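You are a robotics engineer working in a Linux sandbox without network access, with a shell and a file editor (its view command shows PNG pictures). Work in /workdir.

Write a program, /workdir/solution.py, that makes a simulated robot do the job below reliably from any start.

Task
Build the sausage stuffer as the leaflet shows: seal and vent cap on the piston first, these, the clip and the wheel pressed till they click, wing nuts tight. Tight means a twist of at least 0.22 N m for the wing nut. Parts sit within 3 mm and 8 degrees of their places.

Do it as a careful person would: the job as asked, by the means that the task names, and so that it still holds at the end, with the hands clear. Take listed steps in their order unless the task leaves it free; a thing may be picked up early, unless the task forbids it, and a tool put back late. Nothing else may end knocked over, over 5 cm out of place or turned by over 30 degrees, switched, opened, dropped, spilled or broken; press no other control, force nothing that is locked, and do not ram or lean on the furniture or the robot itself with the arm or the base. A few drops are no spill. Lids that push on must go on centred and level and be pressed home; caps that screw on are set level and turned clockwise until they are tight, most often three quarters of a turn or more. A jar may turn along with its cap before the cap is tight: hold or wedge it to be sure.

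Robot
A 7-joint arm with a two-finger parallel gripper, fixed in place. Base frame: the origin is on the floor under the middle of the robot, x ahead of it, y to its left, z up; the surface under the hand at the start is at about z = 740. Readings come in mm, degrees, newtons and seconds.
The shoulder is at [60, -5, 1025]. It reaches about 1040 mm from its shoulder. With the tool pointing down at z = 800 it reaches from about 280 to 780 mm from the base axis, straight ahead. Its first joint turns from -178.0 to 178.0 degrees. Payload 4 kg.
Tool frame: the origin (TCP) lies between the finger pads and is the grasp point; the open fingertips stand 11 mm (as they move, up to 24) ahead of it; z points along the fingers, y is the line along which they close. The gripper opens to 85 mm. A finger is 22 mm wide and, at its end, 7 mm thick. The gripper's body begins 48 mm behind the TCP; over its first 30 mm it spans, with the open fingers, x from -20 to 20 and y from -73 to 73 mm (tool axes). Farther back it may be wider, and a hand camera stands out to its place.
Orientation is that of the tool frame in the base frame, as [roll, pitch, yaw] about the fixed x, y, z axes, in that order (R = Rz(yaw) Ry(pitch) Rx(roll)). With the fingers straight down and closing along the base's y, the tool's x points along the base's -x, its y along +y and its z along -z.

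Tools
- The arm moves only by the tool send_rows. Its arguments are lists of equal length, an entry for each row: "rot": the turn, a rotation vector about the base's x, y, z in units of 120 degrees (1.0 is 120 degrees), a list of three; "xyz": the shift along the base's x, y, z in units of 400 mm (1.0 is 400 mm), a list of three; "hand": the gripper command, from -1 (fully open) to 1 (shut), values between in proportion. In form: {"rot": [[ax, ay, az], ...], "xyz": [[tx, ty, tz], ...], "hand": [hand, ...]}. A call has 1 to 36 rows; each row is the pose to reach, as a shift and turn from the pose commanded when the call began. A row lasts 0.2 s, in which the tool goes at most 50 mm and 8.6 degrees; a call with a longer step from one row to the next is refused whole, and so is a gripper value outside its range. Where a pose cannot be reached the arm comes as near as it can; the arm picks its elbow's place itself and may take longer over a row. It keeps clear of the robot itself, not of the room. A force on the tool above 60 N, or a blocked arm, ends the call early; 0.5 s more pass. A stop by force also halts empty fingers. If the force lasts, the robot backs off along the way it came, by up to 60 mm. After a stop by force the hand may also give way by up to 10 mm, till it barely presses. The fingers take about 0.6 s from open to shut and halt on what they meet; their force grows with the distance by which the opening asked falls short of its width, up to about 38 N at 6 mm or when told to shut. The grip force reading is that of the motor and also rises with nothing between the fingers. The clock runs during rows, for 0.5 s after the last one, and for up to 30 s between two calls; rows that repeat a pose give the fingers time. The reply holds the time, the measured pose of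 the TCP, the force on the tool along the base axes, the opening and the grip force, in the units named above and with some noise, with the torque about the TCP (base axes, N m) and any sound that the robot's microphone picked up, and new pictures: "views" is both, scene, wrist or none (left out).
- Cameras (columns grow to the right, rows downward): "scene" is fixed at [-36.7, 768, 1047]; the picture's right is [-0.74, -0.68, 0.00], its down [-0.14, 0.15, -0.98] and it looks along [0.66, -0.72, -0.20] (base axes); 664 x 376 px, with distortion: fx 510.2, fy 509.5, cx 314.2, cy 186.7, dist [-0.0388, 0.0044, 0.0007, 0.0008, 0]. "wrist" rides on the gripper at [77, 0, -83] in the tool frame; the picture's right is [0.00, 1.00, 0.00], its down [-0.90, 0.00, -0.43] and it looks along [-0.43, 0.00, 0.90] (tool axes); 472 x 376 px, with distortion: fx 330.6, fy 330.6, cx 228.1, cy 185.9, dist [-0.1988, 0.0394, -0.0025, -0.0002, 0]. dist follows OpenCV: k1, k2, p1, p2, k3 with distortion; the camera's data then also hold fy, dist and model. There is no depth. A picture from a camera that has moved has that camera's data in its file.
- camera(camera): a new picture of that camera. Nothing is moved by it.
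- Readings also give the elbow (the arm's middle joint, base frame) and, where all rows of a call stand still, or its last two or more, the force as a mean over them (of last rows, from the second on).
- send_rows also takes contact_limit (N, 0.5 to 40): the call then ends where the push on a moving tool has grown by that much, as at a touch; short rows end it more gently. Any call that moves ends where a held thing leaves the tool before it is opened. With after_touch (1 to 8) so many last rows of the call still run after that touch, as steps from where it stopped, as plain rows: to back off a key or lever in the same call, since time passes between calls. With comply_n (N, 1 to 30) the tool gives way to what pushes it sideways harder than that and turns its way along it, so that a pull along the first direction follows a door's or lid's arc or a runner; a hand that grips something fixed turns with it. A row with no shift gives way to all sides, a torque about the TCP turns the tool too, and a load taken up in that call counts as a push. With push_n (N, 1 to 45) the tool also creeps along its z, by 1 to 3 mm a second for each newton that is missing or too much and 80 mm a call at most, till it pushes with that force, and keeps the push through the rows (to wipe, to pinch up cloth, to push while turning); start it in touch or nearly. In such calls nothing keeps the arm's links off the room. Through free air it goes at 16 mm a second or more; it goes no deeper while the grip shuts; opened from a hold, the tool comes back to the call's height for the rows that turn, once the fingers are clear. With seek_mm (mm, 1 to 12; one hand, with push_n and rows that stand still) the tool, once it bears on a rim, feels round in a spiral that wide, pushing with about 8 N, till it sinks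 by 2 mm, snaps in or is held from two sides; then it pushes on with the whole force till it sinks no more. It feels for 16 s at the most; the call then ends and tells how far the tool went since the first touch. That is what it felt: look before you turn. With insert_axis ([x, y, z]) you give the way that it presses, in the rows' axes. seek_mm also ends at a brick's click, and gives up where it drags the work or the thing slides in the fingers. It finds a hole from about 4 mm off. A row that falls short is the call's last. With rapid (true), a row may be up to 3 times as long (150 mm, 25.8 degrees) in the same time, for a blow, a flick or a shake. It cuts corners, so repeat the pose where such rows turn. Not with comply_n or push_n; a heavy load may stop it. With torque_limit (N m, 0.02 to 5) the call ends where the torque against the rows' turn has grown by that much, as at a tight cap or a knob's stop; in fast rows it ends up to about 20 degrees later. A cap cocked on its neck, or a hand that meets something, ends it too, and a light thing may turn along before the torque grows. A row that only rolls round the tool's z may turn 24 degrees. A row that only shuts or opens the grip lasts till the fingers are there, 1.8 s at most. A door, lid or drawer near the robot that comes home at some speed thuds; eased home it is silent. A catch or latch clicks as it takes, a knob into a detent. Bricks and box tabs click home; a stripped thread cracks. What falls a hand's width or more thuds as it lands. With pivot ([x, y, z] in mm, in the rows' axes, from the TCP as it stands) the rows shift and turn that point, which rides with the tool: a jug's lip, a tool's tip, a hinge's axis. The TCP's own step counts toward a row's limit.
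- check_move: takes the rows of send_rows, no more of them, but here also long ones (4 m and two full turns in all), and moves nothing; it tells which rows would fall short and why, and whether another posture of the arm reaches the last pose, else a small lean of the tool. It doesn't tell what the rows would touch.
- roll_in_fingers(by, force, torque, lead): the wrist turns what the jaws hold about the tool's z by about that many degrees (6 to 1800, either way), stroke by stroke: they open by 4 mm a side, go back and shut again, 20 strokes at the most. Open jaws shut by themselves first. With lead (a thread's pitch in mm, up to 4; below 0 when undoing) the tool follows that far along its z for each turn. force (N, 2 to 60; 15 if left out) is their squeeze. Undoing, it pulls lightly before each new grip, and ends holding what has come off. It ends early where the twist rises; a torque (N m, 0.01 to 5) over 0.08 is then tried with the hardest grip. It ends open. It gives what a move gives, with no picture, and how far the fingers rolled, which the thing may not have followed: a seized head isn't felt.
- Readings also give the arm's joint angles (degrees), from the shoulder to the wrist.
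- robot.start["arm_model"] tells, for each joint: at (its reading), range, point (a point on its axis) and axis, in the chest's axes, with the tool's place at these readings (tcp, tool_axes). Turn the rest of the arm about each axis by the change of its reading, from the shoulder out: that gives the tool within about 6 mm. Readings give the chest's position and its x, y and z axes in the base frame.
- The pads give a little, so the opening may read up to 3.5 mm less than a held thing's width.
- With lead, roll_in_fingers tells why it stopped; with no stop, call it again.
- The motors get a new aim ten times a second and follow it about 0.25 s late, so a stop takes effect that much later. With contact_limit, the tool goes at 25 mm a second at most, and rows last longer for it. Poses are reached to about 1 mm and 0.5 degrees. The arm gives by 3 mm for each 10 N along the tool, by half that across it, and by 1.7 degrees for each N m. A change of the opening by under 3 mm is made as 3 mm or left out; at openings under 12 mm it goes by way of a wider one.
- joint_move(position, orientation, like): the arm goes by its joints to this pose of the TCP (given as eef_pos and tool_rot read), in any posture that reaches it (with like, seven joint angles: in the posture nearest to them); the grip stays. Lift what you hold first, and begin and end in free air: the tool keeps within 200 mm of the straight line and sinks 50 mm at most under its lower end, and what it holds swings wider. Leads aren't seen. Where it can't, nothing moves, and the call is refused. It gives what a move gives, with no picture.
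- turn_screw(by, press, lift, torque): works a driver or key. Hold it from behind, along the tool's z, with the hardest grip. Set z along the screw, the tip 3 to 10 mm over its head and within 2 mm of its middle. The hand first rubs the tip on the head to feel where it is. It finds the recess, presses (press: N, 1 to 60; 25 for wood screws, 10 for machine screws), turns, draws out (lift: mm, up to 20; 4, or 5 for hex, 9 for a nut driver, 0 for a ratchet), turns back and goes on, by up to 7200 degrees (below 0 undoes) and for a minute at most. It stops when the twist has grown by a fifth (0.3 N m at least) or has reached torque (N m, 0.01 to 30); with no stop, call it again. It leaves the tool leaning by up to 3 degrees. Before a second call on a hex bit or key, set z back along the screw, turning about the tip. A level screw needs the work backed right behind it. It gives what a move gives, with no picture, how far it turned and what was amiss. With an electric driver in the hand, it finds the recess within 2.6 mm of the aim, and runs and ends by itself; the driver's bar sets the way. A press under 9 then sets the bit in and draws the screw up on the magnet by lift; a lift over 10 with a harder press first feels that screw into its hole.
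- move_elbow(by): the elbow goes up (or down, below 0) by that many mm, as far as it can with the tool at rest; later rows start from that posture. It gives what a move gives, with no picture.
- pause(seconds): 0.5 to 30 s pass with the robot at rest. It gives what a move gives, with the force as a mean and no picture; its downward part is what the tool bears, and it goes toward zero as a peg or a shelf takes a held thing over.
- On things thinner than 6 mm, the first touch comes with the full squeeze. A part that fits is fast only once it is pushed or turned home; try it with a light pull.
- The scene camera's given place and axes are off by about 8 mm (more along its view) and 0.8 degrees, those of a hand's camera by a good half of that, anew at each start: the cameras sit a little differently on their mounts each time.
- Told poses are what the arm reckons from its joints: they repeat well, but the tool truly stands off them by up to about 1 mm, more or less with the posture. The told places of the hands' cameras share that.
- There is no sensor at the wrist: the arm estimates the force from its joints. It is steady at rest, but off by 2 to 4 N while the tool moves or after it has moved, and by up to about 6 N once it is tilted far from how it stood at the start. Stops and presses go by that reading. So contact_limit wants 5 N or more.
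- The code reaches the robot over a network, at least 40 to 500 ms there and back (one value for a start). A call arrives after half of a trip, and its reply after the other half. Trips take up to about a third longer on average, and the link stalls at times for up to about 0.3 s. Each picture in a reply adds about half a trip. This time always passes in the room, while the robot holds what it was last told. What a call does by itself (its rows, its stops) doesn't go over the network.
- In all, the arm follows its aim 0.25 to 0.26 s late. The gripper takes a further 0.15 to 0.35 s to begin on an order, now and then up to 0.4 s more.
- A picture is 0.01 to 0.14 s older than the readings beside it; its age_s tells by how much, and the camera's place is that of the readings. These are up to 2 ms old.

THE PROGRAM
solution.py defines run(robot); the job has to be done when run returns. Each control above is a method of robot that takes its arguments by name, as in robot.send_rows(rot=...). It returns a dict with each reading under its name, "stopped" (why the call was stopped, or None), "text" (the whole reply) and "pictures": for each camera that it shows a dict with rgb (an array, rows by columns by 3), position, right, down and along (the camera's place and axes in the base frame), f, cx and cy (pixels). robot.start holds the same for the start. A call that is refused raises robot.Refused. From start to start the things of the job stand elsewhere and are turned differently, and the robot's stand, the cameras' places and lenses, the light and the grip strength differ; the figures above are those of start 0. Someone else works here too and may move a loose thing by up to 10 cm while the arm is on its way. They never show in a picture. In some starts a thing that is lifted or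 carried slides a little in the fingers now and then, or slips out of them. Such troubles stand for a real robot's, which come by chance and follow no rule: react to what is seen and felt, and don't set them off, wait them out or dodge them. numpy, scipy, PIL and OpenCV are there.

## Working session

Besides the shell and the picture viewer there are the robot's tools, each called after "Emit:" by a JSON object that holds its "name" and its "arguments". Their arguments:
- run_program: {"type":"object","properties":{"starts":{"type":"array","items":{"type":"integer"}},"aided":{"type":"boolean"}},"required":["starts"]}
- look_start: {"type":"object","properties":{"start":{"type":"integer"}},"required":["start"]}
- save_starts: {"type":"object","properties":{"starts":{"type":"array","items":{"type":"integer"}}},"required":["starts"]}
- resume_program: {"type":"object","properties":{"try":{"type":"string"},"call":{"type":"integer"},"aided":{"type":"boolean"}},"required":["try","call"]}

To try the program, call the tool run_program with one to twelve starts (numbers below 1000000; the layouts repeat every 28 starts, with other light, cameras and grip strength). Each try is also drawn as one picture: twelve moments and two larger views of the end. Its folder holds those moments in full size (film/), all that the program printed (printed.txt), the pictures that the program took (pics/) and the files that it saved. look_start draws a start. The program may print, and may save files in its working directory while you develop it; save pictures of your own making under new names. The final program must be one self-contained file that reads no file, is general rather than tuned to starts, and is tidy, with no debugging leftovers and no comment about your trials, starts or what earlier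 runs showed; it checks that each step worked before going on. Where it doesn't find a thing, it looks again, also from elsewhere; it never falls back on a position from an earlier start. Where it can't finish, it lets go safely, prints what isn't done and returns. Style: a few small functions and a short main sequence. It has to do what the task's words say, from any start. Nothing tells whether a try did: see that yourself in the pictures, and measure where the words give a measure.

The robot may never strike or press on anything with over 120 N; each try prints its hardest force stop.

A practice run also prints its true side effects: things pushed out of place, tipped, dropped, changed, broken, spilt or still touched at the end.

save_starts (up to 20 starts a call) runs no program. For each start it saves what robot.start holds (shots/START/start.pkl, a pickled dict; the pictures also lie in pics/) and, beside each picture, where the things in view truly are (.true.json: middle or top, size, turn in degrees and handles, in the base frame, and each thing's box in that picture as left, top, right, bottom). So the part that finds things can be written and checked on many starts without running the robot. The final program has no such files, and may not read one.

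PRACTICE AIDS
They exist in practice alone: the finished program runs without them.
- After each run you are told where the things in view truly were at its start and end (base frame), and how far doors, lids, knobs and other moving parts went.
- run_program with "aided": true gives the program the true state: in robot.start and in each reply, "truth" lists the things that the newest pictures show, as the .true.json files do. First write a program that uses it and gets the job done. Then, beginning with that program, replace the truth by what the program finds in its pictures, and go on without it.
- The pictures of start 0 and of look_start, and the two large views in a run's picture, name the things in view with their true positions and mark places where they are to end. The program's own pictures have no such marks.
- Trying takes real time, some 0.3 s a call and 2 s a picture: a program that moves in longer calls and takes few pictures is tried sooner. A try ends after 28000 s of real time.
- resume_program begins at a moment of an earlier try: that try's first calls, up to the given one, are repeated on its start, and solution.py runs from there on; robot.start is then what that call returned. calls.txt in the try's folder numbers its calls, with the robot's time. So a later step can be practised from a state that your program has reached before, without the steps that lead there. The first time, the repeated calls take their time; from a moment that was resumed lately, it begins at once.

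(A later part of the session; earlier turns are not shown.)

View /workdir/tmp/a.png

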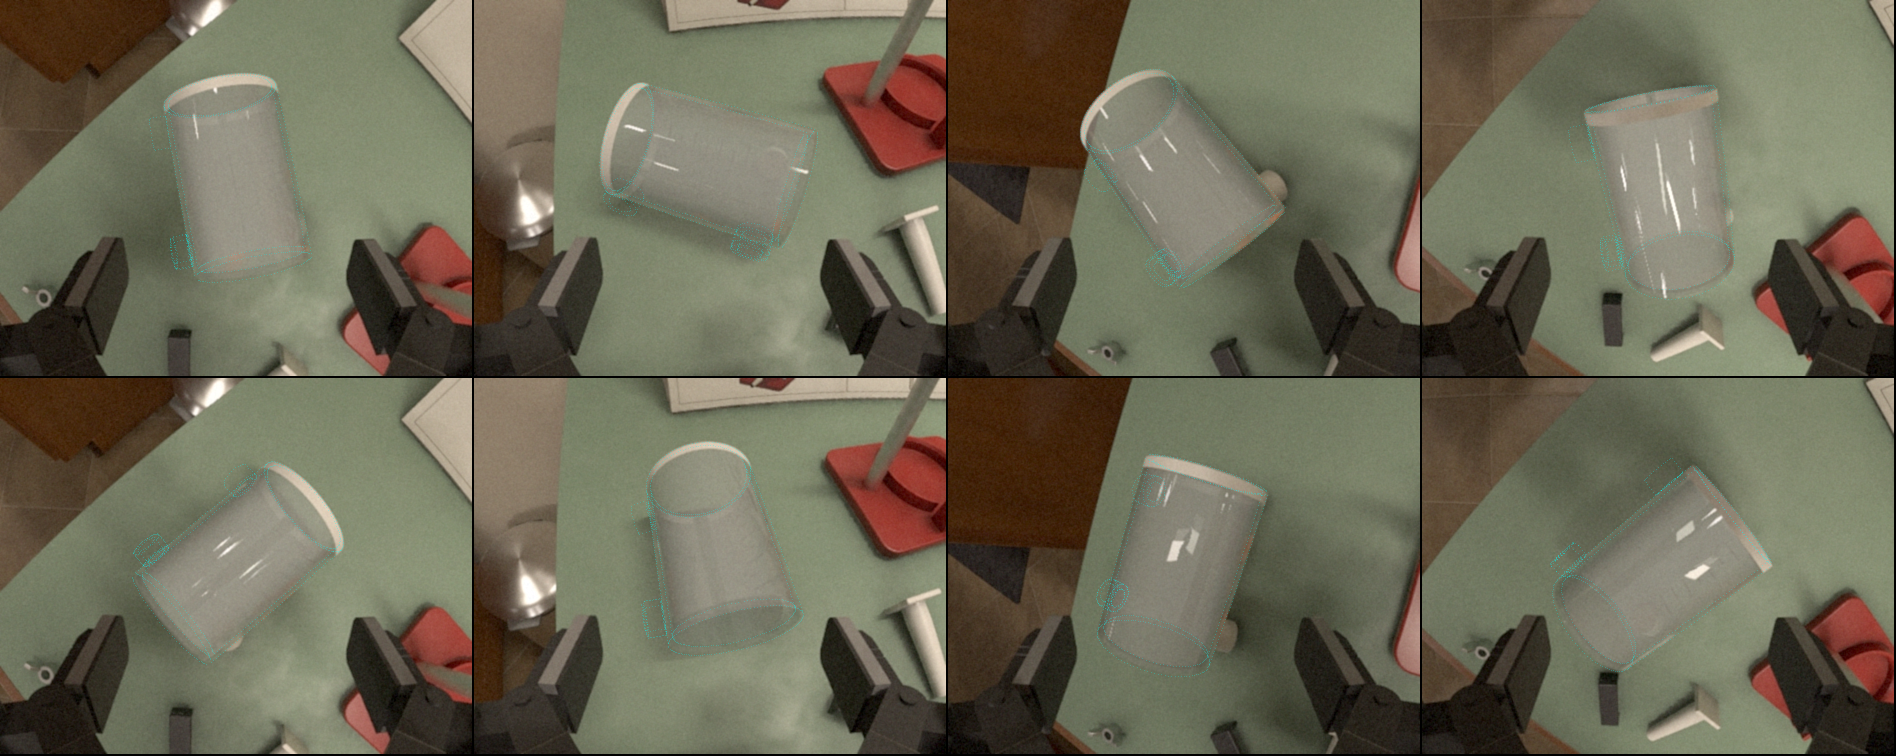

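```bash
cd /workdir; ls; wc -l src/*.py; cat build.sh; ls runs | tail -30
```

```text
__pycache__
build.sh
dev
embed.sh
old
pics
res.sh
runs
shots
solution.py
src
start0
tmp
  148 src/a_geometry.py
  191 src/b_robot.py
  195 src/c_parts.py
  172 src/d_vision.py
   61 src/e_search.py
   99 src/f_plan.py
  188 src/g_scene.py
  263 src/h_fitter.py
   26 src/i_main.py
 1343 total
#!/bin/sh
# build.sh [addon]: solution.py from the sections, with a development add-on if given
cd /workdir; cat src/*.py dev/dbg.py > dev/lib.py
if [ -n "$1" ]; then cat dev/lib.py "$@" > solution.py; else cat src/*.py > solution.py; fi
python3 -m py_compile solution.py
039_start21
039_start22
039_start25
039_start3
039_start4
039_start6
039_start7
040_start0
040_start19
041_start0
042_start0
042_start12
042_start3
042_start7
043_start7
044_start0
044_start12
044_start7
045_start1
045_start10
045_start13
045_start15
045_start19
045_start2
045_start22
045_start25
045_start26
045_start4
045_start5
045_start8
```

```bash
cd /workdir; cat src/a_geometry.py src/b_robot.py src/c_parts.py
```

```text
"""Builds the sausage stuffer: finds each part with the hand camera, carries it to its seat and checks it."""
from dataclasses import dataclass, field, replace
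from functools import cache, cached_property, partial
from itertools import cycle, islice, pairwise, product

import cv2
import numpy as np
from numpy.linalg import inv, norm
from scipy.spatial.transform import Rotation


class Trouble(Exception):
    """A step did not work out."""


# ---------------------------------------------------------------- poses (4 x 4; mm and degrees)

def frame(at=(0, 0, 0), rpy=(0, 0, 0)):
    pose = np.eye(4)
    pose[:3, :3], pose[:3, 3] = Rotation.from_euler('xyz', rpy, degrees=True).as_matrix(), at
    return pose


def twist(step):
    """The pose of a shift (first three numbers) and a rotation vector (last three)."""
    pose = np.eye(4)
    pose[:3, :3], pose[:3, 3] = Rotation.from_rotvec(step[3:], degrees=True).as_matrix(), step[:3]
    return pose


def change(old, new):
    """The shift and rotation vector, in base axes, that lead from one pose to another."""
    turn = Rotation.from_matrix(new[:3, :3] @ old[:3, :3].T).as_rotvec(degrees=True)
    return np.r_[new[:3, 3] - old[:3, 3], turn]


def moved(pose, step):
    """The pose shifted, and turned about its own origin, in base axes."""
    new = twist(step) @ pose
    new[:3, 3] = pose[:3, 3] + step[:3]
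    return new


def put(pose, points):
    return np.asarray(points) @ pose[:3, :3].T + pose[:3, 3]


def up(pose, height):
    return frame((0, 0, height)) @ pose


def spin(angle):
    return frame(rpy=(0, 0, angle))


def hand(yaw, tilt):
    """The fingers point down, tilted toward the heading yaw; the camera is on that side."""
    return frame(rpy=(180, -tilt, yaw))


def heading(x, y, *_):
    return np.degrees(np.arctan2(y, x))


def grid(*axes):
    return np.stack(np.meshgrid(*axes, indexing='ij'), -1)


# ---------------------------------------------------------------- shapes

def lathe(profile, at=(0, 0), sides=24, arc=(0, 360)):
    a = np.radians(np.linspace(*arc, sides + 1))
    return np.array([np.c_[at[0] + r * np.cos(a), at[1] + r * np.sin(a), 0 * a + z] for r, z in profile])


def tube(inner, outer, z0, z1, **more):
    return lathe([(inner, z0), (outer, z0), (outer, z1), (inner, z1), (inner, z0)], **more)


def prism(corners, z0, z1):
    rim = np.array([*corners, corners[0]], float)
    hub = 0 * rim + rim[:-1].mean(0)
    return np.array([np.c_[xy, 0 * xy[:, 0] + z] for xy, z in ((hub, z0), (rim, z0), (rim, z1), (hub, z1))])


def box(x0, x1, y0, y1, z0, z1, r=0):
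    (x0, x1), (y0, y1) = sorted((x0, x1)), sorted((y0, y1))
    centres = (x1 - r, y1 - r), (x0 + r, y1 - r), (x0 + r, y0 + r), (x1 - r, y0 + r)
    return prism([(x + r * np.cos(a), y + r * np.sin(a)) for k, (x, y) in enumerate(centres)
                  for a in (k + np.linspace(0, 1, 5 if r else 1)) * np.pi / 2], z0, z1)


def turned(solid, rpy, at=(0, 0, 0)):
    return put(frame(at, rpy), solid)


class Mesh:
    """Solids made of four-sided faces, which can tell their visible edges and what they hide."""

    def __init__(self, *solids, clear=False):
        self.solids, self.clear = solids, clear
        quads, edges, sides = [], [], []
        for solid in solids:
            q = np.stack([solid[:-1, :-1], solid[:-1, 1:], solid[1:, 1:], solid[1:, :-1]], 2)
            index = sum(map(len, quads)) + np.arange(q[..., 0, 0].size).reshape(q.shape[:2])
            quads.append(q.reshape(-1, 4, 3))
            edges += [q[:, :, :2].reshape(-1, 2, 3), q[:, :, ::3].reshape(-1, 2, 3)]
            sides += [np.c_[index.ravel(), np.roll(index, 1, axis).ravel()] for axis in (0, 1)]
        self.quads, self.edges, self.sides = np.vstack(quads), np.vstack(edges), np.vstack(sides)
        self.corners = self.quads.reshape(-1, 3)
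        self.bounds = grid(*zip(self.corners.min(0), self.corners.max(0))).reshape(-1, 3)
        normals = np.cross(self.quads[:, 2] - self.quads[:, 0], self.quads[:, 3] - self.quads[:, 1])
        self.normals = normals / norm(normals, axis=1, keepdims=True)
        self.lengths = norm(self.edges[:, 1] - self.edges[:, 0], axis=1)
        self.sharp = self.normals[self.sides].prod(1).sum(1) < 0.8

    @cache
    def surface(self, spacing):
        points = []
        for a, b, c, d in self.quads:
            spans = max(norm(b - a), norm(c - d)), max(norm(d - a), norm(c - b))
            s, t = grid(*(np.linspace(0, 1, int(span / spacing) + 2) for span in spans)).reshape(-1, 2, 1).swapaxes(0, 1)
            points.append((1 - t) * (a + s * (b - a)) + t * (d + s * (c - d)))
        return np.vstack(points)

    def facing(self, eye):
        return ((eye - self.quads[:, 0]) * self.normals).sum(1) > 0

    def outline(self, eye, spacing):
        """Points along the silhouette and the sharp edges that face the eye, and the edges' directions."""
        front = self.facing(eye)[self.sides]
        shown = np.flatnonzero((front[:, 0] != front[:, 1]) | self.sharp & (front.any(1) | self.clear))
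        ends = np.cumsum(self.lengths[shown])
        marks = np.arange(spacing / 2, ends[-1], spacing)
        which = np.searchsorted(ends, marks)
        a, b = self.edges[shown[which]].swapaxes(0, 1)
        along = (b - a) / norm(b - a, axis=1, keepdims=True)
        return b - along * (ends[which] - marks)[:, None], along

    def hides(self, eye, points):
        front = self.facing(eye) & (not self.clear)
        rays, normals, points = self.quads[front] - eye, self.normals[front], points - eye
        behind = points @ normals.T < (normals * rays[:, 0]).sum(1) - 0.4
        for k in range(4):
            behind &= points @ np.cross(rays[:, k], rays[:, k - 1]).T >= -1e-3
        return behind.any(1)


# ---------------------------------------------------------------- the robot

TABLE = 740
CRUISE = TABLE + 205                     # the hand and its load travel above this height
SHOULDER = np.array([60, 0, 1025])
UPPER_ARM, FOREARM, WRIST = 420.8, 314.4, 309.6
LENS, LENS_AXIS = np.array([77, 0, -83]), np.array([-0.43, 0, 0.903])
OPEN = 85


def fingertip(gap):
    """How far the fingertips stand ahead of the TCP at that opening."""
    return np.sqrt(57.15 ** 2 - (gap / 2 - 6.2) ** 2) - 33.15


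@cache
def gripper(gap, whole=True):
    """The hand in the tool frame; if not whole, only what the hand camera sees of it."""
    z, y = fingertip(gap), gap / 2
    outlines = [(11.3, [(y, z), (y, z - 38), (y + 7, z - 38), (y + 7, z)]),
                (11.3, [(y + 7, z - 1), (y + 7, z - 38), (y + 15, z - 34), (y + 13, z - 12)]),
                (14, [(y + 15, z - 33), (y + 4, z - 42), (y + 22, z - 58), (y + 32, z - 49)]),
                (20, [(y + 10, z - 37), (y + 1, z - 42), (8, -74), (19, -82), (y + 14, z - 47)]),
                (14, [(y + 32, z - 49), (y + 20, z - 52), (30, -90), (68, -92)])]
    fingers = [turned(prism(outline, -half, half), (90, 0, yaw)) for half, outline in outlines for yaw in (90, -90)]
    body = [box(-20, 20, -45, 45, -100, -50), box(-40, 40, -40, 40, -145, -100), box(-62, -28, -15, 15, -120, -82),
            box(35, 98, -16, 16, -125, -80), box(-46, 46, -46, 46, -355, -145), box(40, 80, -47, 47, -170, -135)]
    return Mesh(*fingers, *body * whole)


def wrist(pose):
    return put(pose, (0, 0, -WRIST)) - SHOULDER


def joints(pose, like=np.zeros(7)):
    """The joint angles that reach the pose with the elbow up and the wrist as near to the given angles as can be."""
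    x, y, z = wrist(pose)
    span = np.clip(norm((x, y, z)), UPPER_ARM - FOREARM + 1, UPPER_ARM + FOREARM - 1)
    bend = np.degrees(np.arccos((span ** 2 - UPPER_ARM ** 2 - FOREARM ** 2) / (2 * UPPER_ARM * FOREARM)))
    lift = np.degrees(np.arccos((span ** 2 + UPPER_ARM ** 2 - FOREARM ** 2) / (2 * span * UPPER_ARM)))
    swing, lean = heading(x, y), heading(z, np.hypot(x, y)) - lift
    rest = frame(rpy=(0, lean + bend, swing)).T @ pose
    tilt = heading(rest[2, 2], norm(rest[:2, 2]))
    ways = [np.array([swing, lean, 0, bend, -heading(*side * rest[:, 2]), side * tilt, heading(*side * rest[2, :2])]) for side in (1, -1)]
    return min(ways, key=lambda q: norm((q - like)[4:] * (1.5, 0, 1)))


def posture(q):
    """The pose of the tool at these joint angles."""
    upper = frame(SHOULDER, (0, q[1], q[0])) @ frame((0, 0, UPPER_ARM), (0, 0, -q[2]))
    lower = frame(rpy=(0, q[3], 0)) @ frame((0, 0, FOREARM), (0, 0, -q[4]))
    return upper @ lower @ frame(rpy=(0, q[5], 0)) @ frame((0, 0, WRIST), (0, 0, 180 - q[6]))


def strain(pose, above):
    """How near the arm gets to its limits on the way down to the pose; 1 or more is out of reach."""
    top = joints(above)
    return (abs(np.array([top, joints(pose, top)])[:, 3:] - (81, 0, 0, 0)) / (59, 150, 110, 160)).max()


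def cruising(pose, load=None):
    """The pose raised until the hand and its load (points in the tool frame) are above all parts."""
    points = gripper(0).corners if load is None else np.vstack([gripper(0).corners, load])
    return up(pose, max(0, CRUISE - put(pose, points)[:, 2].min()))


def drawn_in(pose):
    """The pose drawn toward the robot as far as the arm's length demands."""
    x, y, z = wrist(pose)
    excess = max(0, 1 - np.sqrt(722 ** 2 - z ** 2) / np.hypot(x, y))
    return frame((-x * excess, -y * excess, 0)) @ pose


class Arm:
    """Moves the robot; all steps are reckoned from the measured pose."""

    def __init__(self, robot):
        self.robot, self.opening, self.clicks = robot, OPEN, 0
        self.load = None                 # the points of the held part, in the tool frame
        self.note(robot.start)

    def note(self, reply):
        """Takes in the robot's reply and tells why the call was stopped, if it was."""
        self.reply, self.pose, self.gap = reply, frame(reply['eef_pos'], reply['tool_rot']), reply['finger_gap']
        self.angles, self.force = np.array(reply['joint angles']), np.array(reply.get('mean force', reply['contact_force']))
        self.torque = reply['ft_torque'][2]
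        self.clicks += any(sound in reply.get('heard', '') for sound in ('snap', 'click'))
        emptied = 'left the tool' in (reply['stopped'] or '')
        if self.load is not None and (emptied or self.gap < self.opening + 2):
            self.load = None
            raise Trouble('it slipped out of the fingers')
        return None if emptied else reply['stopped']

    def picture(self):
        return self.robot.camera(camera='wrist')['pictures']['wrist']

    def rows(self, steps, **options):
        steps = np.array(steps, float)
        return self.note(self.robot.send_rows(xyz=(steps[:, :3] / 400).tolist(), rot=(steps[:, 3:] / 120).tolist(),
                                              hand=[1 - 2 * self.opening / OPEN] * len(steps), **options))

    def shift(self, step, pace=40, sweep=6, **options):
        """Goes straight by that step, at most pace mm and sweep degrees a row; tells why it stopped early, if so."""
        count = int(max(norm(step[:3]) / pace, norm(step[3:]) / sweep)) + 1
        for done in range(0, count, 34):
            marks = np.arange(1, min(34, count - done) + 1)
            if self.rows(np.outer([*marks, marks[-1]], step) / count, **options):
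                return self.reply['stopped']

    def move(self, pose, **options):
        for _ in range(3):
            if self.shift(change(self.pose, pose), **options):
                raise Trouble('the hand met something')
            if norm(change(self.pose, pose)) < 3:
                return
        if norm(change(self.pose, pose)) > 5:
            raise Trouble('a pose was out of reach')

    def settle(self, pose, point=(0, 0, 0), **options):
        """Moves to the pose again and again, as the joints stick a little, until that point of the tool is just there."""
        for tolerance in np.linspace(0.25, 0.7, 10):
            self.move(pose, **options)
            if norm((put(self.pose, point) - put(pose, point)) * (1, 1, 0.4)) < tolerance:
                return

    def aloft(self, q):
        return drawn_in(cruising(posture(q), self.load))

    def hop(self, pose, like):
        """Goes to the pose by the joints or, if that is refused, in short straight steps along the same way."""
        angles = Rotation.from_matrix(pose[:3, :3]).as_euler('xyz', degrees=True)
        try:
            reply = self.robot.joint_move(position=pose[:3, 3].tolist(), orientation=angles.tolist(), like=like.tolist())
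        except self.robot.Refused:
            for q in np.linspace(self.angles, like, 7)[1:-1]:
                self.move(self.aloft(q))
            return self.move(pose)
        if self.note(reply):
            raise Trouble('the arm met something')

    def rise(self):
        """Goes straight up until the hand and its load are above all parts."""
        top = drawn_in(cruising(self.pose, self.load))
        if top[2, 3] > self.pose[2, 3] + 2:
            self.move(top)

    def travel(self, pose):
        """Goes straight up, across by the joints, and straight down to the pose."""
        self.rise()
        end = drawn_in(cruising(pose, self.load))
        now, then = self.angles, joints(end)
        hops = int(np.max(np.abs(then - now) / (45, 35, 60, 45, 50, 40, 170))) + 1
        for q in np.linspace(now, then, hops + 1)[1:-1]:
            self.hop(self.aloft(q), q)
        self.hop(end, then)
        self.move(pose)

    def grip(self, opening):
        opening = np.clip(opening, 0, OPEN)
        if opening != self.opening:
            self.opening = opening
            self.rows(np.zeros((3, 6)))

    def lower(self, depth):
        """Goes down slowly by that depth, or until it touches something."""
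        self.shift((0, 0, -depth, 0, 0, 0), pace=2, contact_limit=6)

    def bear(self, force, free):
        """Pushes straight down with that force, or until something clicks; free is the reading in free air."""
        clicks = self.clicks
        for _ in range(14):
            excess = self.force - free - (0, 0, force)
            if self.clicks > clicks or abs(excess[2]) < 1.5:
                break
            step = np.clip(excess * (0.2, 0.2, 0.6), (-1, -1, -4), (1, 1, 6))
            self.rows([[*step, 0, 0, 0]] * 3)

    def feel(self):
        """Feels round for the hole, bearing on its rim, and pushes in."""
        self.rows(np.zeros((3, 6)), push_n=8, seek_mm=4, insert_axis=[0, 0, -1])

    def wring(self, torque):
        """Turns clockwise in small steps until the twist reads that much at rest; tells whether it came to that."""
        for _ in range(15):
            self.rows([[0, 0, 0, 0, 0, -2.5]] * 3)
            if self.torque > torque:
                return True

    def turn(self, angle, sweep, **options):
        """Turns clockwise about the vertical, at most sweep degrees a row; tells why it stopped early, if so."""
        return self.shift((0, 0, 0, 0, 0, -angle), sweep=sweep, **options)
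# ---------------------------------------------------------------- the kit

@dataclass(eq=False)
class Grip:
    pose: np.ndarray                     # of the tool, in the part's frame
    width: float
    cost: float
    play: float = 0                      # how much narrower the part may get by turning between the pads


def grips(width, spot, depth, yaws, tilts, rest=np.eye(4)):
    """Grips on a resting part whose pads reach down to the spot (turned by the yaw) and bear on depth mm above it."""
    pad = grid(np.arange(-11, 12), [0], fingertip(width) - np.arange(38)).reshape(-1, 3)
    found = []
    for yaw, tilt in product(yaws, tilts):
        points = put(hand(0, tilt), pad)
        low = points[:, 2].min()
        x, y, _ = points[points[:, 2] < low + depth].mean(0)
        pose = inv(rest) @ spin(yaw) @ frame(np.subtract(spot, (x, y, low))) @ hand(0, tilt)
        found.append(Grip(pose, width, abs(tilt - tilts[0]) / 40))
    return found


@dataclass(eq=False)
class Part:
    name: str
    mesh: Mesh
    colour: tuple
    grips: list                          # grips that can seat it
    spares: list = ()                    # further grips, good for moving it on the table
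    tamps: list = ()                     # for a part that clicks: ways to press on it with the fingertips
    rest: np.ndarray = field(default_factory=frame)      # its pose when it lies at the table's origin
    marks: list = ()                     # details that tell which way a round part faces
    ways: list = (0,)                    # the turns about the vertical in which it can go on its seat
    host: 'Part' = None
    seat: np.ndarray = None              # its place in the host's frame
    hovers: tuple = ()                   # the heights above its seat at which it is lined up
    jam: float = 0                       # if it stops higher above its seat than this, it has not gone in
    short: float = 0                     # how far above its seat the fingers have to let go of it
    feels: bool = False                  # whether the grip on it is firm enough to feel for the seat
    push: float = 0                      # the force with which the grip presses it home


# Colours are ranges of redness, blueness and brightness, as logarithms relative to the table's.
GREEN = (-0.08, 0.08), (-0.09, 0.08), (-1.3, 0.6)
RED = (0.25, 3), (-0.2, 0.5), (-3, 0.6)
ORANGE = (0.35, 1.2), (-1.5, -0.2), (-1.3, 0.5)
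BLUE = (-1, 0.05), (0.25, 1.2), (-1.5, 0.5)
WHITE = (0.07, 0.27), (0.03, 0.25), (0, 1.5)
BLACK = (0.04, 0.3), (0.04, 0.3), (-2.5, 0)
STEEL = (0.06, 0.27), (0.04, 0.27), (-1.5, 1.5)
GLASS = (0.04, 0.17), (0.04, 0.17), (-0.7, 0.3)

ROUND = range(0, 360, 15)
LEANING = 0, 20, 40
CAP_REST, NOZZLE_REST = frame((8, 0, 6.3), (0, -90, 0)), frame((0, 0, 15.7), (8, 0, 0))
WING = (7, 2), (13.4, 5.1), (17.9, 14.8), (16.4, 18.9), (10.9, 18.5), (7, 10.7)
STUB = tube(0, 2.8, 19.1, 27, at=(19.4, 0))[:4]
THIMBLE = lathe([(0, 10), (3.2, 10), (3.2, 0), (5.8, 0), (6.4, 13.4), (5.8, 14.7), (4.3, 15.6), (0, 16)])
OUTLET = turned(tube(7, 10.7, 39, 49.7), (90, 0, 0), (0, 0, 18))

STAND = Part(
    'stand', Mesh(box(-84.1, 84.1, -69.7, 51.1, 2.3, 13.1, 13), tube(40, 44.2, 13.1, 23, sides=40, arc=(-71, 251)),
                  box(-10.1, 10.1, -69.7, -56.2, 13.1, 22.3),
                  *(solid for s in (1, -1) for solid in (
                      box(s * 16.8, s * 21.9, -63.5, -47.6, 13.1, 49.3), box(s * 12.8, s * 16.8, -50.3, -47.6, 13.1, 44.3),
                      box(s * 10.4, s * 16.8, -63.5, -56.2, 13.1, 44.3),
                      lathe([(0, 13.1), (7, 13.1), (7, 141.6), (3.8, 141.6), (3.8, 169), (0, 169)], (s * 62, 0))))),
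    RED, grips(44, (-55.5, 0, 22), 26, [90], (25, 35, 15, 45)))
PISTON = Part(
    'piston', Mesh(lathe([(0, 0), (35.3, 0), (35.3, 8.4), (27.9, 8.4), (27.9, 19.1), (0, 19.1)], sides=48), STUB,
                   lathe([(0, 19.1), (5.8, 19.1), (5.8, 152.3), (4.1, 152.3), (4.1, 164), (0, 164)])),
    WHITE, grips(11.6, (0, 0, 124), 28, ROUND, (15, 0, 30, 45)), marks=[Mesh(STUB), Mesh(turned(THIMBLE, (0, 0, 0), (19.4, 0, 21)))],
    host=STAND, seat=frame((0, 0, 19)), hovers=(122,), jam=12, feels=True, push=15)
SEAL = Part(
    'seal', Mesh(tube(29.9, 35.3, 0, 9.5, sides=48)),
    ORANGE, [grip for y in (32.5, -32.5) for grip in grips(5.4, (0, y, 3), 6.5, ROUND, [50])],
    spares=grips(5.4, (0, 32.5, 2), 7.5, ROUND, LEANING), tamps=grips(59, (0, 0, 9.5), 1, ROUND, (56, 62)), ways=ROUND,
    host=PISTON, seat=frame((0, 0, 9)), hovers=(170, 25), jam=14, short=8.5)
CAP = Part(
    'vent cap', Mesh(THIMBLE),
    BLUE, grips(12.6, (-4, 0, 1.2), 8, [0], [55], CAP_REST) + grips(12.6, (4.5, 0, 1.2), 8, [180], [-42], CAP_REST),
    spares=grips(12.6, (0, 0, 1.5), 9, (0, 180), LEANING, CAP_REST) + grips(16, (0, 0, 1.5), 9, (90, 270), LEANING, CAP_REST),
    tamps=grips(0, (-2.5, 0, 16), 1, (165, 180, 195), (60, 65)), rest=CAP_REST, ways=range(-30, 31, 15),
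    host=PISTON, seat=frame((19.4, 0, 20)), hovers=(24, 13), jam=5.8, short=4)
BARREL = Part(
    'barrel', Mesh(lathe([(0, 0), (38.8, 0), (38.8, 115), (35.8, 115), (35.8, 5), (0, 5)], sides=48), OUTLET, clear=True),
    GLASS, grips(78, (0, 0, 87), 28, ROUND, (0, 15, 30, 45)), marks=[Mesh(OUTLET)],
    host=STAND, seat=frame((0, 0, 14)), hovers=(50,), jam=4, feels=True, push=8)
NOZZLE = Part(
    'nozzle', Mesh(turned(box(-15.7, 15.7, -15.5, 15.5, -1.9, 1.9), (90, 0, 0)),
                   turned(lathe([(0, 1.9), (9.6, 1.9), (6.7, 70), (0, 70)]), (90, 0, 0))),
    WHITE, grips(17.6, (-29, 0, 3), 14, [90], (25, 35, 45), NOZZLE_REST),
    spares=grips(17.6, (-29, 0, 3), 14, [90], (10, -10), NOZZLE_REST) + grips(17.6, (29, 0, 3), 14, [270], LEANING, NOZZLE_REST),
    rest=NOZZLE_REST, host=STAND, seat=frame((0, -53.7, 31.5)), hovers=(46, 37), jam=8, push=8)
CLIP = Part(
    'clip', Mesh(box(-25.5, 25.5, -7.8, 7.8, 12, 16.2), *(box(s * 23, s * 25.5, -7.8, 7.8, 0, 12) for s in (1, -1))),
    BLACK, grips(51.5, (0, 0, 2), 14, (90, 270), (35, 45)),
    spares=grips(15.6, (0, 0, 3), 13, (0, 180), LEANING) + grips(51.5, (0, 0, 2), 14, (90, 270), (0, 15)),
    tamps=grips(0, (0, 0, 16.2), 1, (90, 270), (35, 45)), ways=(0, 180),
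    host=STAND, seat=frame((0, -55.5, 39)), hovers=(25,), jam=6.5, feels=True, push=33)
CROSSHEAD = Part(
    'crosshead', Mesh(box(-76, 76, -13.8, 13.8, 0, 14, 9), tube(7.2, 12.9, 14, 22),
                      *(tube(4.5, 4.51, 14, 14.01, at=(x, 0), sides=16) for x in (62, -62))),
    RED, grips(27.6, (0, 0, 3), 11, (0, 180), (0, 15, 30)), spares=grips(27.6, (0, 0, 3), 11, (0, 180), [45]), ways=(0, 180),
    host=STAND, seat=frame((0, 0, 142)), hovers=(52,), jam=7, feels=True, push=8)
NUTS = [Part(
    'wing nut', Mesh(lathe([(4, 0), (8.3, 0), (6.8, 10.7), (4, 10.7), (4, 0)]),
                     *(turned(prism(WING, -1.6, 1.6), (90, 0, yaw)) for yaw in (0, 180))),
    STEEL, grips(15.2, (0, 0, 2), 9, (0, 180), [0]),
    spares=grips(15.2, (0, 0, 2), 9, (0, 180), (20, 40)) + grips(35.8, (0, 0, 4), 14, (90, 270), LEANING), ways=ROUND,
    host=STAND, seat=frame((x, 0, 156)), hovers=(26,), jam=10.5, feels=True, push=4) for x in (62, -62)]
WHEEL = Part(
    'wheel', Mesh(lathe([(4.8, 12), (4.8, 0), (11, 0), (11, 12)]),
                  lathe([(0, 12), (29.6, 12.5), (29.6, 21.5), (26, 24), (0, 25)], sides=10)),
    BLACK, grips(57.5, (0, 0, 10), 12, range(0, 360, 36), (0, 15, 30)), spares=grips(57.5, (0, 0, 10), 12, range(0, 360, 36), [45]),
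    tamps=grips(0, (0, 0, 25), 1, ROUND, (0, 15, 30)), ways=ROUND[::2],
    host=STAND, seat=frame((0, 0, 171)), hovers=(24,), jam=6.5, feels=True, push=28)
KIT = [STAND, SEAL, CAP, BARREL, NOZZLE, CLIP, PISTON, CROSSHEAD, *NUTS, WHEEL]


def clears(grip, part):
    """Tells whether the hand's body keeps off the part in that grip."""
    x, _, z = put(inv(grip.pose), part.mesh.surface(3)).T
    return not ((z < -42) & (abs(x) < 26) | (z < -74) & (abs(x - 18) < 86)).any()


def pinches(part, pose):
    """Makeshift grips on the part as it happens to lie: across its middle, wherever the pads bear opposite each other."""
    rest = frame(-put(pose, part.mesh.surface(1.5)).mean(0)) @ pose
    found = []
    for yaw, share in product(ROUND, (0.1, 0.5)):
        points = put(spin(-yaw) @ rest, part.mesh.surface(1.5))
        low, top = points[:, 2].min(), points[:, 2].max()
        low = max(low + share * (top - low), top - 50)
        if not len(points := points[(abs(points[:, 0]) < 11) & (points[:, 2] > low + 1.5)]):
            continue
        left, right = (points[s * points[:, 1] > (s * points[:, 1]).max() - 1] for s in (1, -1))
        width = np.ptp(points[:, 1])
        skew = norm(np.maximum(0, np.maximum(left.min(0) - right.max(0), right.min(0) - left.max(0)))[::2]) / width
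        if width < 79 and skew < 0.3:
            found += [Grip(grip.pose, width, grip.cost + share + 10 * skew, max(0, width - 7))
                      for grip in grips(width, (0, left[:, 1].max() - width / 2, low), 14, [yaw], LEANING, rest)]
    return [grip for grip in found if clears(grip, part)]


class Fall:
    """Another way in which a part can lie. Turning it by that angle about y is a step back to its usual rest."""

    def __init__(self, part, rpy, turn, width, x, z, depth, rolls=(0,), leans=None, play=0):
        def laid(angle):
            pose = frame(rpy=(0, angle, 0)) @ frame(rpy=rpy)
            points = put(pose, part.mesh.corners)
            return frame(-points.min(0) - np.ptp(points, axis=0) * (0.5, 0.5, 0)) @ pose

        def leaning(forward, backward):
            return grips(width, (x, 0, z), depth, [0], forward, self.rest) + grips(width, (-x, 0, z), depth, [180], backward, self.rest)
        self.part, self.rest, self.onto = part, laid(0), laid(turn)
        self.turns = [replace(grip, play=play) for grip in leaning(*leans or ([max(turn / 2, turn - 45)], [-min(turn / 2, 45)]))]
        self.holds = [Grip(spin(roll) @ grip.pose, width, grip.cost + abs(roll) / 40, play) for roll in rolls
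                      for grip in leaning(*[(0, 15, -15, 30, -30, 45, -45)] * 2) if clears(grip, part)]


FALLS = [Fall(CAP, (0, 0, 180), 60, 12.6, -3, 1.5, 11),
         Fall(BARREL, (0, -90, 0), 90, 78, -40, 28, 15, (0, 20, -20)),
         Fall(BARREL, (0, 180, 145), 90, 78, -5, 87, 28),
         Fall(NOZZLE, (-90, 0, 90), 98, 17, -7.5, 20, 12),
         Fall(CLIP, (-90, 0, 90), 90, 51.5, -9.5, 1.5, 14),
         Fall(CLIP, (180, 0, 90), 90, 51.5, -9.5, 1.5, 14),
         Fall(PISTON, (0, -101.5, 0), 101.5, 11.6, 10, 12, 15, (0, 20, -20)),
         Fall(CROSSHEAD, (-90, 0, 90), 60, 25.8, -18.5, 2.5, 11),
         Fall(CROSSHEAD, (0, 180, 0), 105, 27.6, 0, 8, 13),
         *(Fall(nut, (-98, s * 14, 90 - s * 2), 64, 35.5, -3.5, 0.3, 8, leans=([], [-4]), play=21) for nut in NUTS for s in (1, -1)),
         *(Fall(nut, (-121, 0, 90), 82, 35.8, -7, 0.3, 5, leans=([], [-22]), play=21) for nut in NUTS),
         Fall(WHEEL, (0, -37, 0), 37, 57.5, 0, 11, 18),
         Fall(WHEEL, (0, 180, 0), 105, 57.5, 0, 1.5, 11)]


def rests(part):
    """The part's pose at the table's origin after each of its falls, and after none."""
    return {None: part.rest} | {fall: fall.rest for fall in FALLS if fall.part is part}


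def ends(part, pose):
    """The pose, and the same with the part turned end for end."""
    return pose, pose @ frame((0, 0, part.mesh.corners[:, 2].max()), (180, 0, 0))


@cache
def joined(part, fitted):
    """The part's mesh with those of the fitted parts that sit on it."""
    riders = [put(rider.seat, solid) for rider in fitted if rider.host is part for solid in joined(rider, fitted).solids]
    return Mesh(*part.mesh.solids, *riders) if riders else part.mesh
```

```bash
cd /workdir; cat src/d_vision.py src/e_search.py
```

```text
# ---------------------------------------------------------------- pictures

class Shot:
    """A picture of the hand camera. Things in it are pairs of a mesh and a pose."""

    def __init__(self, picture, tool, gap):
        self.picture, self.tool, self.fingers = picture, tool, (gripper(round(gap), False), tool)
        self.image = cv2.GaussianBlur(picture['rgb'].astype(np.float32), (0, 0), 0.7)
        self.camera = np.eye(4)
        self.camera[:3] = np.transpose([picture[key] for key in ('right', 'down', 'along', 'position')])

    def pixels(self, points, pose=np.eye(4)):
        """Where points, given in a frame with that pose, lie in the picture."""
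        points = put(inv(self.camera) @ pose, points)
        x, y = np.moveaxis(np.clip(points[..., :2] / np.maximum(points[..., 2:], 1), -1.2, 1.2), -1, 0)
        p, (k1, k2, p1, p2, _) = self.picture, self.picture['dist']
        r = x * x + y * y
        gain = 1 + k1 * r + k2 * r * r
        return np.stack([p['cx'] + p['f'] * (x * gain + 2 * p1 * x * y + p2 * (r + 2 * x * x)),
                         p['cy'] + p['fy'] * (y * gain + p1 * (r + 2 * y * y) + 2 * p2 * x * y)], -1)

    def shows(self, pixels):
        return ((pixels > 3) & (pixels < np.array(self.image.shape[1::-1]) - 4)).all(-1)

    def cover(self, things, margin=2):
        """The mask of the pixels that the things cover."""
        mask = np.zeros(self.image.shape[:2], np.uint8)
        for mesh, pose in things:
            for quad in self.pixels(mesh.quads, pose).round().astype(np.int32):
                cv2.fillConvexPoly(mask, quad, 1)
        return cv2.dilate(mask, np.ones((2 * margin + 1,) * 2)) > 0

    def coloured(self, colour, table):
        """The mask of the pixels that have this colour."""
        r, g, b = np.moveaxis(np.log((cv2.GaussianBlur(self.image, (0, 0), 0.7) + 6) / (table + 6)), -1, 0)
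        return np.all([(low < tone) & (tone < high) for tone, (low, high) in zip((r - g, b - g, g), colour)], 0)

    def sees(self, points, mesh, pose, others):
        """Which of the mesh's points are in the picture, and not hidden."""
        seen = self.shows(self.pixels(points, pose))
        for blind, at in (self.fingers, (mesh, pose), *others):
            seen[seen] = ~blind.hides(put(inv(at), self.camera[:3, 3]), put(inv(at) @ pose, points[seen]))
        return seen

    def fill(self, mask, mesh, pose, others):
        """The share of the mesh's visible surface that lies in the mask."""
        points = mesh.surface(2)
        pixels = self.pixels(points[self.sees(points, mesh, pose, others)], pose).round().astype(int)
        return mask[pixels[:, 1], pixels[:, 0]].sum() / (len(pixels) + 10)

    def edges(self, mesh, pose, others):
        """The mesh's visible edge points, their pixels and the edges' normals in the picture."""
        eye = put(inv(pose), self.camera[:3, 3])
        scale = norm(eye) / self.picture['f']
        points, along = mesh.outline(eye, 3 * scale)
        pixels = self.pixels(points, pose)
        along = self.pixels(points + along * scale, pose) - pixels
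        seen = self.sees(points, mesh, pose, others) & (norm(along, axis=1) > 0.3)
        return points[seen], pixels[seen], along[seen, ::-1] * (1, -1) / norm(along[seen], axis=1, keepdims=True)

    @cached_property
    def grain(self):
        """For each pixel, the doubled angle of its gradient as a vector, whose length nears 1 on an edge."""
        y, x = np.gradient(self.image, axis=(0, 1)) / np.sqrt(self.image.mean(2, keepdims=True) + 20)
        xx, xy, yy = (cv2.GaussianBlur(term.sum(2), (0, 0), 0.6) for term in (x * x, x * y, y * y))
        return np.dstack([xx - yy, 2 * xy]) * (~self.cover([self.fingers]) / (xx + yy + 0.15))[..., None]

    def rate(self, pixels, normals):
        """How clearly an edge with that normal lies at each pixel (up to 1)."""
        x, y = normals.T
        return (sample(self.grain, pixels) * np.c_[x * x - y * y, 2 * x * y]).sum(-1)

    def seek(self, pixels, normals, reach):
        """How far along each normal the likeliest edge lies, and how strong it is."""
        marks = np.arange(-reach - 1, reach + 1.1, 0.5)
        lines = pixels[:, None] + marks[:, None] * normals[:, None]
        shade = np.mean([sample(self.image, lines + normals[:, None, ::-1] * (side, -side), cv2.INTER_CUBIC)
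                         for side in (-1.2, 0, 1.2)], 0)
        slope = norm(shade[:, 2:] - shade[:, :-2], axis=2) / np.sqrt(shade[:, 1:-1].mean(2).clip(0) + 20)
        a, b, c, marks = slope[:, :-2], slope[:, 1:-1], slope[:, 2:], marks[2:-2]
        merit = np.where((b >= a) & (b > c), np.sqrt(b) * np.exp(-(marks / reach) ** 2), 0)
        best = np.arange(len(pixels)), merit.argmax(1)
        a, b, c = a[best], b[best], c[best]
        return marks[best[1]] + (a - c) / np.minimum(a - 2 * b + c, -1e-6) / 4, np.where(merit[best] > 0, b, 0)


def sample(image, pixels, kind=cv2.INTER_LINEAR):
    """The image's values at a table of pixels; zero outside it."""
    return cv2.remap(image.astype(np.float32), pixels.astype(np.float32), None, kind)


def scan(mesh, pose, shots, others, shifts):
    """For each of the shifts, how many of the mesh's edges it puts on those of the pictures."""
    merit = -norm(shifts, axis=1) / 10
    for shot in shots:
        points, _, normals = shot.edges(mesh, pose, others)
        if len(points):
            merit += shot.rate(shot.pixels(put(pose, points) + shifts[:, None]), normals).sum(1)
    return merit


def fit(mesh, shots, others, place, spread, start, reaches):
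    """Finds the numbers x, each about zero within its spread, at which the mesh's edges at the pose place(x, shot)
    lie on those of the pictures. Also tells what share of its edges were found there."""
    x = np.divide(start, np.maximum(spread, 1e-6))
    for reach in reaches:
        rows = [np.zeros((0, len(x) + 2))]
        for shot in shots:
            points, pixels, normals = shot.edges(mesh, place(x * spread, shot), others)
            if len(points):
                nudged = (place((x + dx) * spread, shot) for dx in np.eye(len(x)) / 100)
                slopes = [100 * ((shot.pixels(points, pose) - pixels) * normals).sum(1) for pose in nudged]
                rows.append(np.column_stack([*slopes, *shot.seek(pixels, normals, reach)]))
        *slopes, offsets, strengths = np.vstack(rows).T
        slopes, trust, step = np.array(slopes), np.minimum(strengths / 0.6, 1) ** 2, 0 * x
        for k in range(6):
            weights = trust / (1 + ((offsets - step @ slopes) / (reach / (3 + k) + 0.15)) ** 2) / 4
            step = np.linalg.solve(slopes * weights @ slopes.T + np.eye(len(x)), slopes * weights @ offsets - x)
        x += step
    return x * spread, (trust * np.exp(-(offsets - step @ slopes) ** 2)).sum() / (len(trust) + 10)


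SLIDING = 20, 20, 0, 0, 0, 20            # how far a part can be off on the table: along x, y, z and about them
TUMBLING = 20, 20, 3, 3, 3, 20           # the same where it may lie on something else
SLIPPING = 2.5, 0.8, 2.5, 1, 4, 1        # the same in the fingers, in the tool's axes
FINE = 4, 3, 2, 2


def align(mesh, pose, shots, others, spread=SLIDING, axes=None):
    """The pose near the given one that the pictures show, and how well they show it (0 to 1)."""
    axes = frame(pose[:3, 3]) if axes is None else axes
    shots = [shot for shot in shots if shot.shows(shot.pixels(mesh.corners, pose)).any()]

    def place(x, shot=None):
        return axes @ twist(x) @ inv(axes) @ pose
    shifts = grid(*(np.arange(-n, n + 1) for n in np.minimum(np.multiply(spread[:3], 3.2), 8).astype(int))).reshape(-1, 3)
    turns = grid(*((0, -2, 2, -4, 4, -6, 6) if s > 3 else [0] for s in spread[3:])).reshape(-1, 3)
    merits = np.array([scan(mesh, place(np.r_[0, 0, 0, turn]), shots, others, shifts @ axes[:3, :3].T) for turn in turns])
    turn, shift = np.unravel_index(merits.argmax(), merits.shape)
    starts = {(0,) * 6, (*shifts[shift], *turns[turn])}
    reaches = (8, 6) * (spread is TUMBLING) + FINE
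    x, match = max((fit(mesh, shots, others, place, spread, start, reaches) for start in starts), key=lambda found: found[1])
    return place(x), match * (1.4 if mesh.clear else 1)


def calibrate(pose, shots):
    """The stand's pose, and the error in the camera's told place, from views of the stand."""
    def place(x, shot):
        return shot.camera @ inv(twist(x[6:])) @ inv(shot.camera) @ moved(pose, x[:6])
    x, match = fit(STAND.mesh, shots, [], place, SLIDING + (8, 8, 8, 1, 1, 1), np.zeros(12), (14, 12, 10, 8, 6) + FINE)
    return moved(pose, x[:6]), twist(x[6:]), match


def orient(part, poses, shots, others, angles=range(0, 360, 3), least=-np.inf):
    """One of the poses, turned about the part's axis so that one of its marks lies where the pictures show it;
    if none shows with more than the least merit, the first pose is turned by the first of the angles."""
    def merit(mark, pose):
        seen = [(shot, *shot.edges(mark, pose, [(part.mesh, pose), *others])[1:]) for shot in shots]
        return sum((shot.rate(pixels[None], normals) - 0.25).sum() for shot, pixels, normals in seen if len(pixels))
    options = product(part.marks, (pose @ spin(angle) for pose in poses for angle in angles))
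    return max(options, key=lambda pair: max(least, merit(*pair)))[1]


def hollow(pose, shots):
    """How much darker than its rim the middle of the lying cap's end is: over 0.7 at a hole, and just 0.7 if unseen."""
    shot = min(shots, key=lambda shot: put(inv(pose), shot.camera[:3, 3])[2])
    eye = put(inv(pose), shot.camera[:3, 3])
    if -eye[2] < 0.45 * norm(eye):
        return 0.7
    face = grid(np.arange(-2.5, 2.6, 0.5), np.arange(-6, 6.1, 0.5), [0])[:, :, 0]
    blue = cv2.blur(sample(shot.image, shot.pixels(face, pose))[..., 2], (3, 3)) + 4
    return np.log(np.minimum(blue[:, :8].max(1), blue[:, -8:].max(1)) / blue[:, 9:-9].min(1)).max()
# ---------------------------------------------------------------- searching the table

CORNER, CELLS = np.array([150, -500]), (900, 1400)           # of the table's maps, whose cells are 1 mm wide


def plane(height, middle=CORNER, radius=np.inf):
    """Points 2 mm apart at that height above the table: all over it, or around a middle."""
    low, high = np.maximum(CORNER, middle[:2] - radius), np.minimum(CORNER + CELLS, middle[:2] + radius)
    return grid(np.arange(low[0], high[0], 2), np.arange(low[1], high[1], 2), [TABLE + height])[:, :, 0]


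def table_colour(shots):
    """The commonest colour ahead of the robot."""
    ahead = plane(0, np.array([590, 200]), 200)[::3, ::3]
    colours = np.vstack([sample(shot.image, shot.pixels(ahead))[shot.shows(shot.pixels(ahead))] for shot in shots])
    tints = np.log(colours[:, ::2] + 6) - np.log(colours[:, 1:2] + 6)
    counts, *marks = np.histogram2d(*tints.T, bins=[np.arange(-1, 1, 0.04)] * 2)
    peak = [mark[k] + 0.02 for mark, k in zip(marks, np.unravel_index(counts.argmax(), counts.shape))]
    return np.median(colours[norm(tints - peak, axis=1) < 0.06], axis=0)


def spot(part, rest, shots, others, table, middle=CORNER, radius=np.inf):
    """The likeliest poses of the part in that rest, with how well its colour fills its outline and the table's surrounds it."""
    body = put(rest, part.mesh.surface(1.5))
    body = body[body[:, 2] < 26]
    centre = (body.min(0) + body.max(0)) / 2
    points, sums = plane(centre[2], middle, radius), 0
    for shot in shots:
        own = np.any([shot.coloured(piece.colour, table) for piece in [part] + [SEAL, CAP] * (part is PISTON)], 0)
        masks = own, shot.coloured(GREEN, table), np.ones(own.shape)
        sums += sample(np.dstack(masks) * ~shot.cover([shot.fingers, *others])[..., None], shot.pixels(points))
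    own, green, _ = np.moveaxis(2 * sums / (sums[..., 2:] + 0.1) - 1, -1, 0)
    yaws, merits = range(0, 360, 360 if part in (SEAL, PISTON) and rest is part.rest else 10), []
    for yaw in yaws:
        half = int(norm(body - centre, axis=1).max() / 2) + 8
        inside = np.zeros((2 * half + 1,) * 2, np.float32)
        inside[tuple((put(spin(yaw), body - centre)[:, :2] / 2 + half).round().astype(int).T)] = 1
        halo = cv2.dilate(inside, np.ones((13, 13))) - cv2.dilate(inside, np.ones((5, 5)))
        merits.append(cv2.filter2D(own, -1, inside / inside.sum()) + cv2.filter2D(green / 3 - own, -1, halo / halo.sum()))
    merits = np.array(merits) / 2.33
    for _ in range(3):
        turn, x, y = np.unravel_index(merits.argmax(), merits.shape)
        for k in range(turn, turn - len(yaws), -3):
            if k == turn or merits[k, x, y] > max(0.5, merits[turn, x, y] - 0.12):
                yield frame(points[x, y], (0, 0, yaws[k])) @ frame(-centre) @ rest, merits[turn, x, y]
        merits[:, norm(points - points[x, y], axis=2) < 25] = -1


def chart(shots, things, table):
    """A height map of what else stands on the table: each spot is as high as no picture sees past it."""
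    def seen(masks, level):
        return np.any([sample(mask, shot.pixels(plane(level))) > 0.5 for mask, shot in zip(masks, shots)], 0)
    greens = [cv2.morphologyEx(np.uint8(shot.coloured(GREEN, table) & ~shot.cover([shot.fingers])), cv2.MORPH_OPEN, np.ones((3, 3)))
              for shot in shots]
    outlines, _ = cv2.findContours(cv2.erode(np.uint8(seen(greens, 0)), np.ones((9, 9))), cv2.RETR_EXTERNAL, cv2.CHAIN_APPROX_SIMPLE)
    taken = cv2.fillConvexPoly(np.zeros(plane(0).shape[:2], np.uint8), cv2.convexHull(max(outlines, key=cv2.contourArea)), 1)
    heights, clear = TABLE - 1 + np.float32(taken), [green | shot.cover(things, 4) for green, shot in zip(greens, shots)]
    for low, high in pairwise((4, 25, 50, 90, 140, 200, 270)):
        taken = cv2.morphologyEx(taken & ~seen(clear, low), cv2.MORPH_OPEN, np.ones((5, 5)))
        heights[taken > 0] = TABLE + high
    return heights.repeat(2, 0).repeat(2, 1)
```

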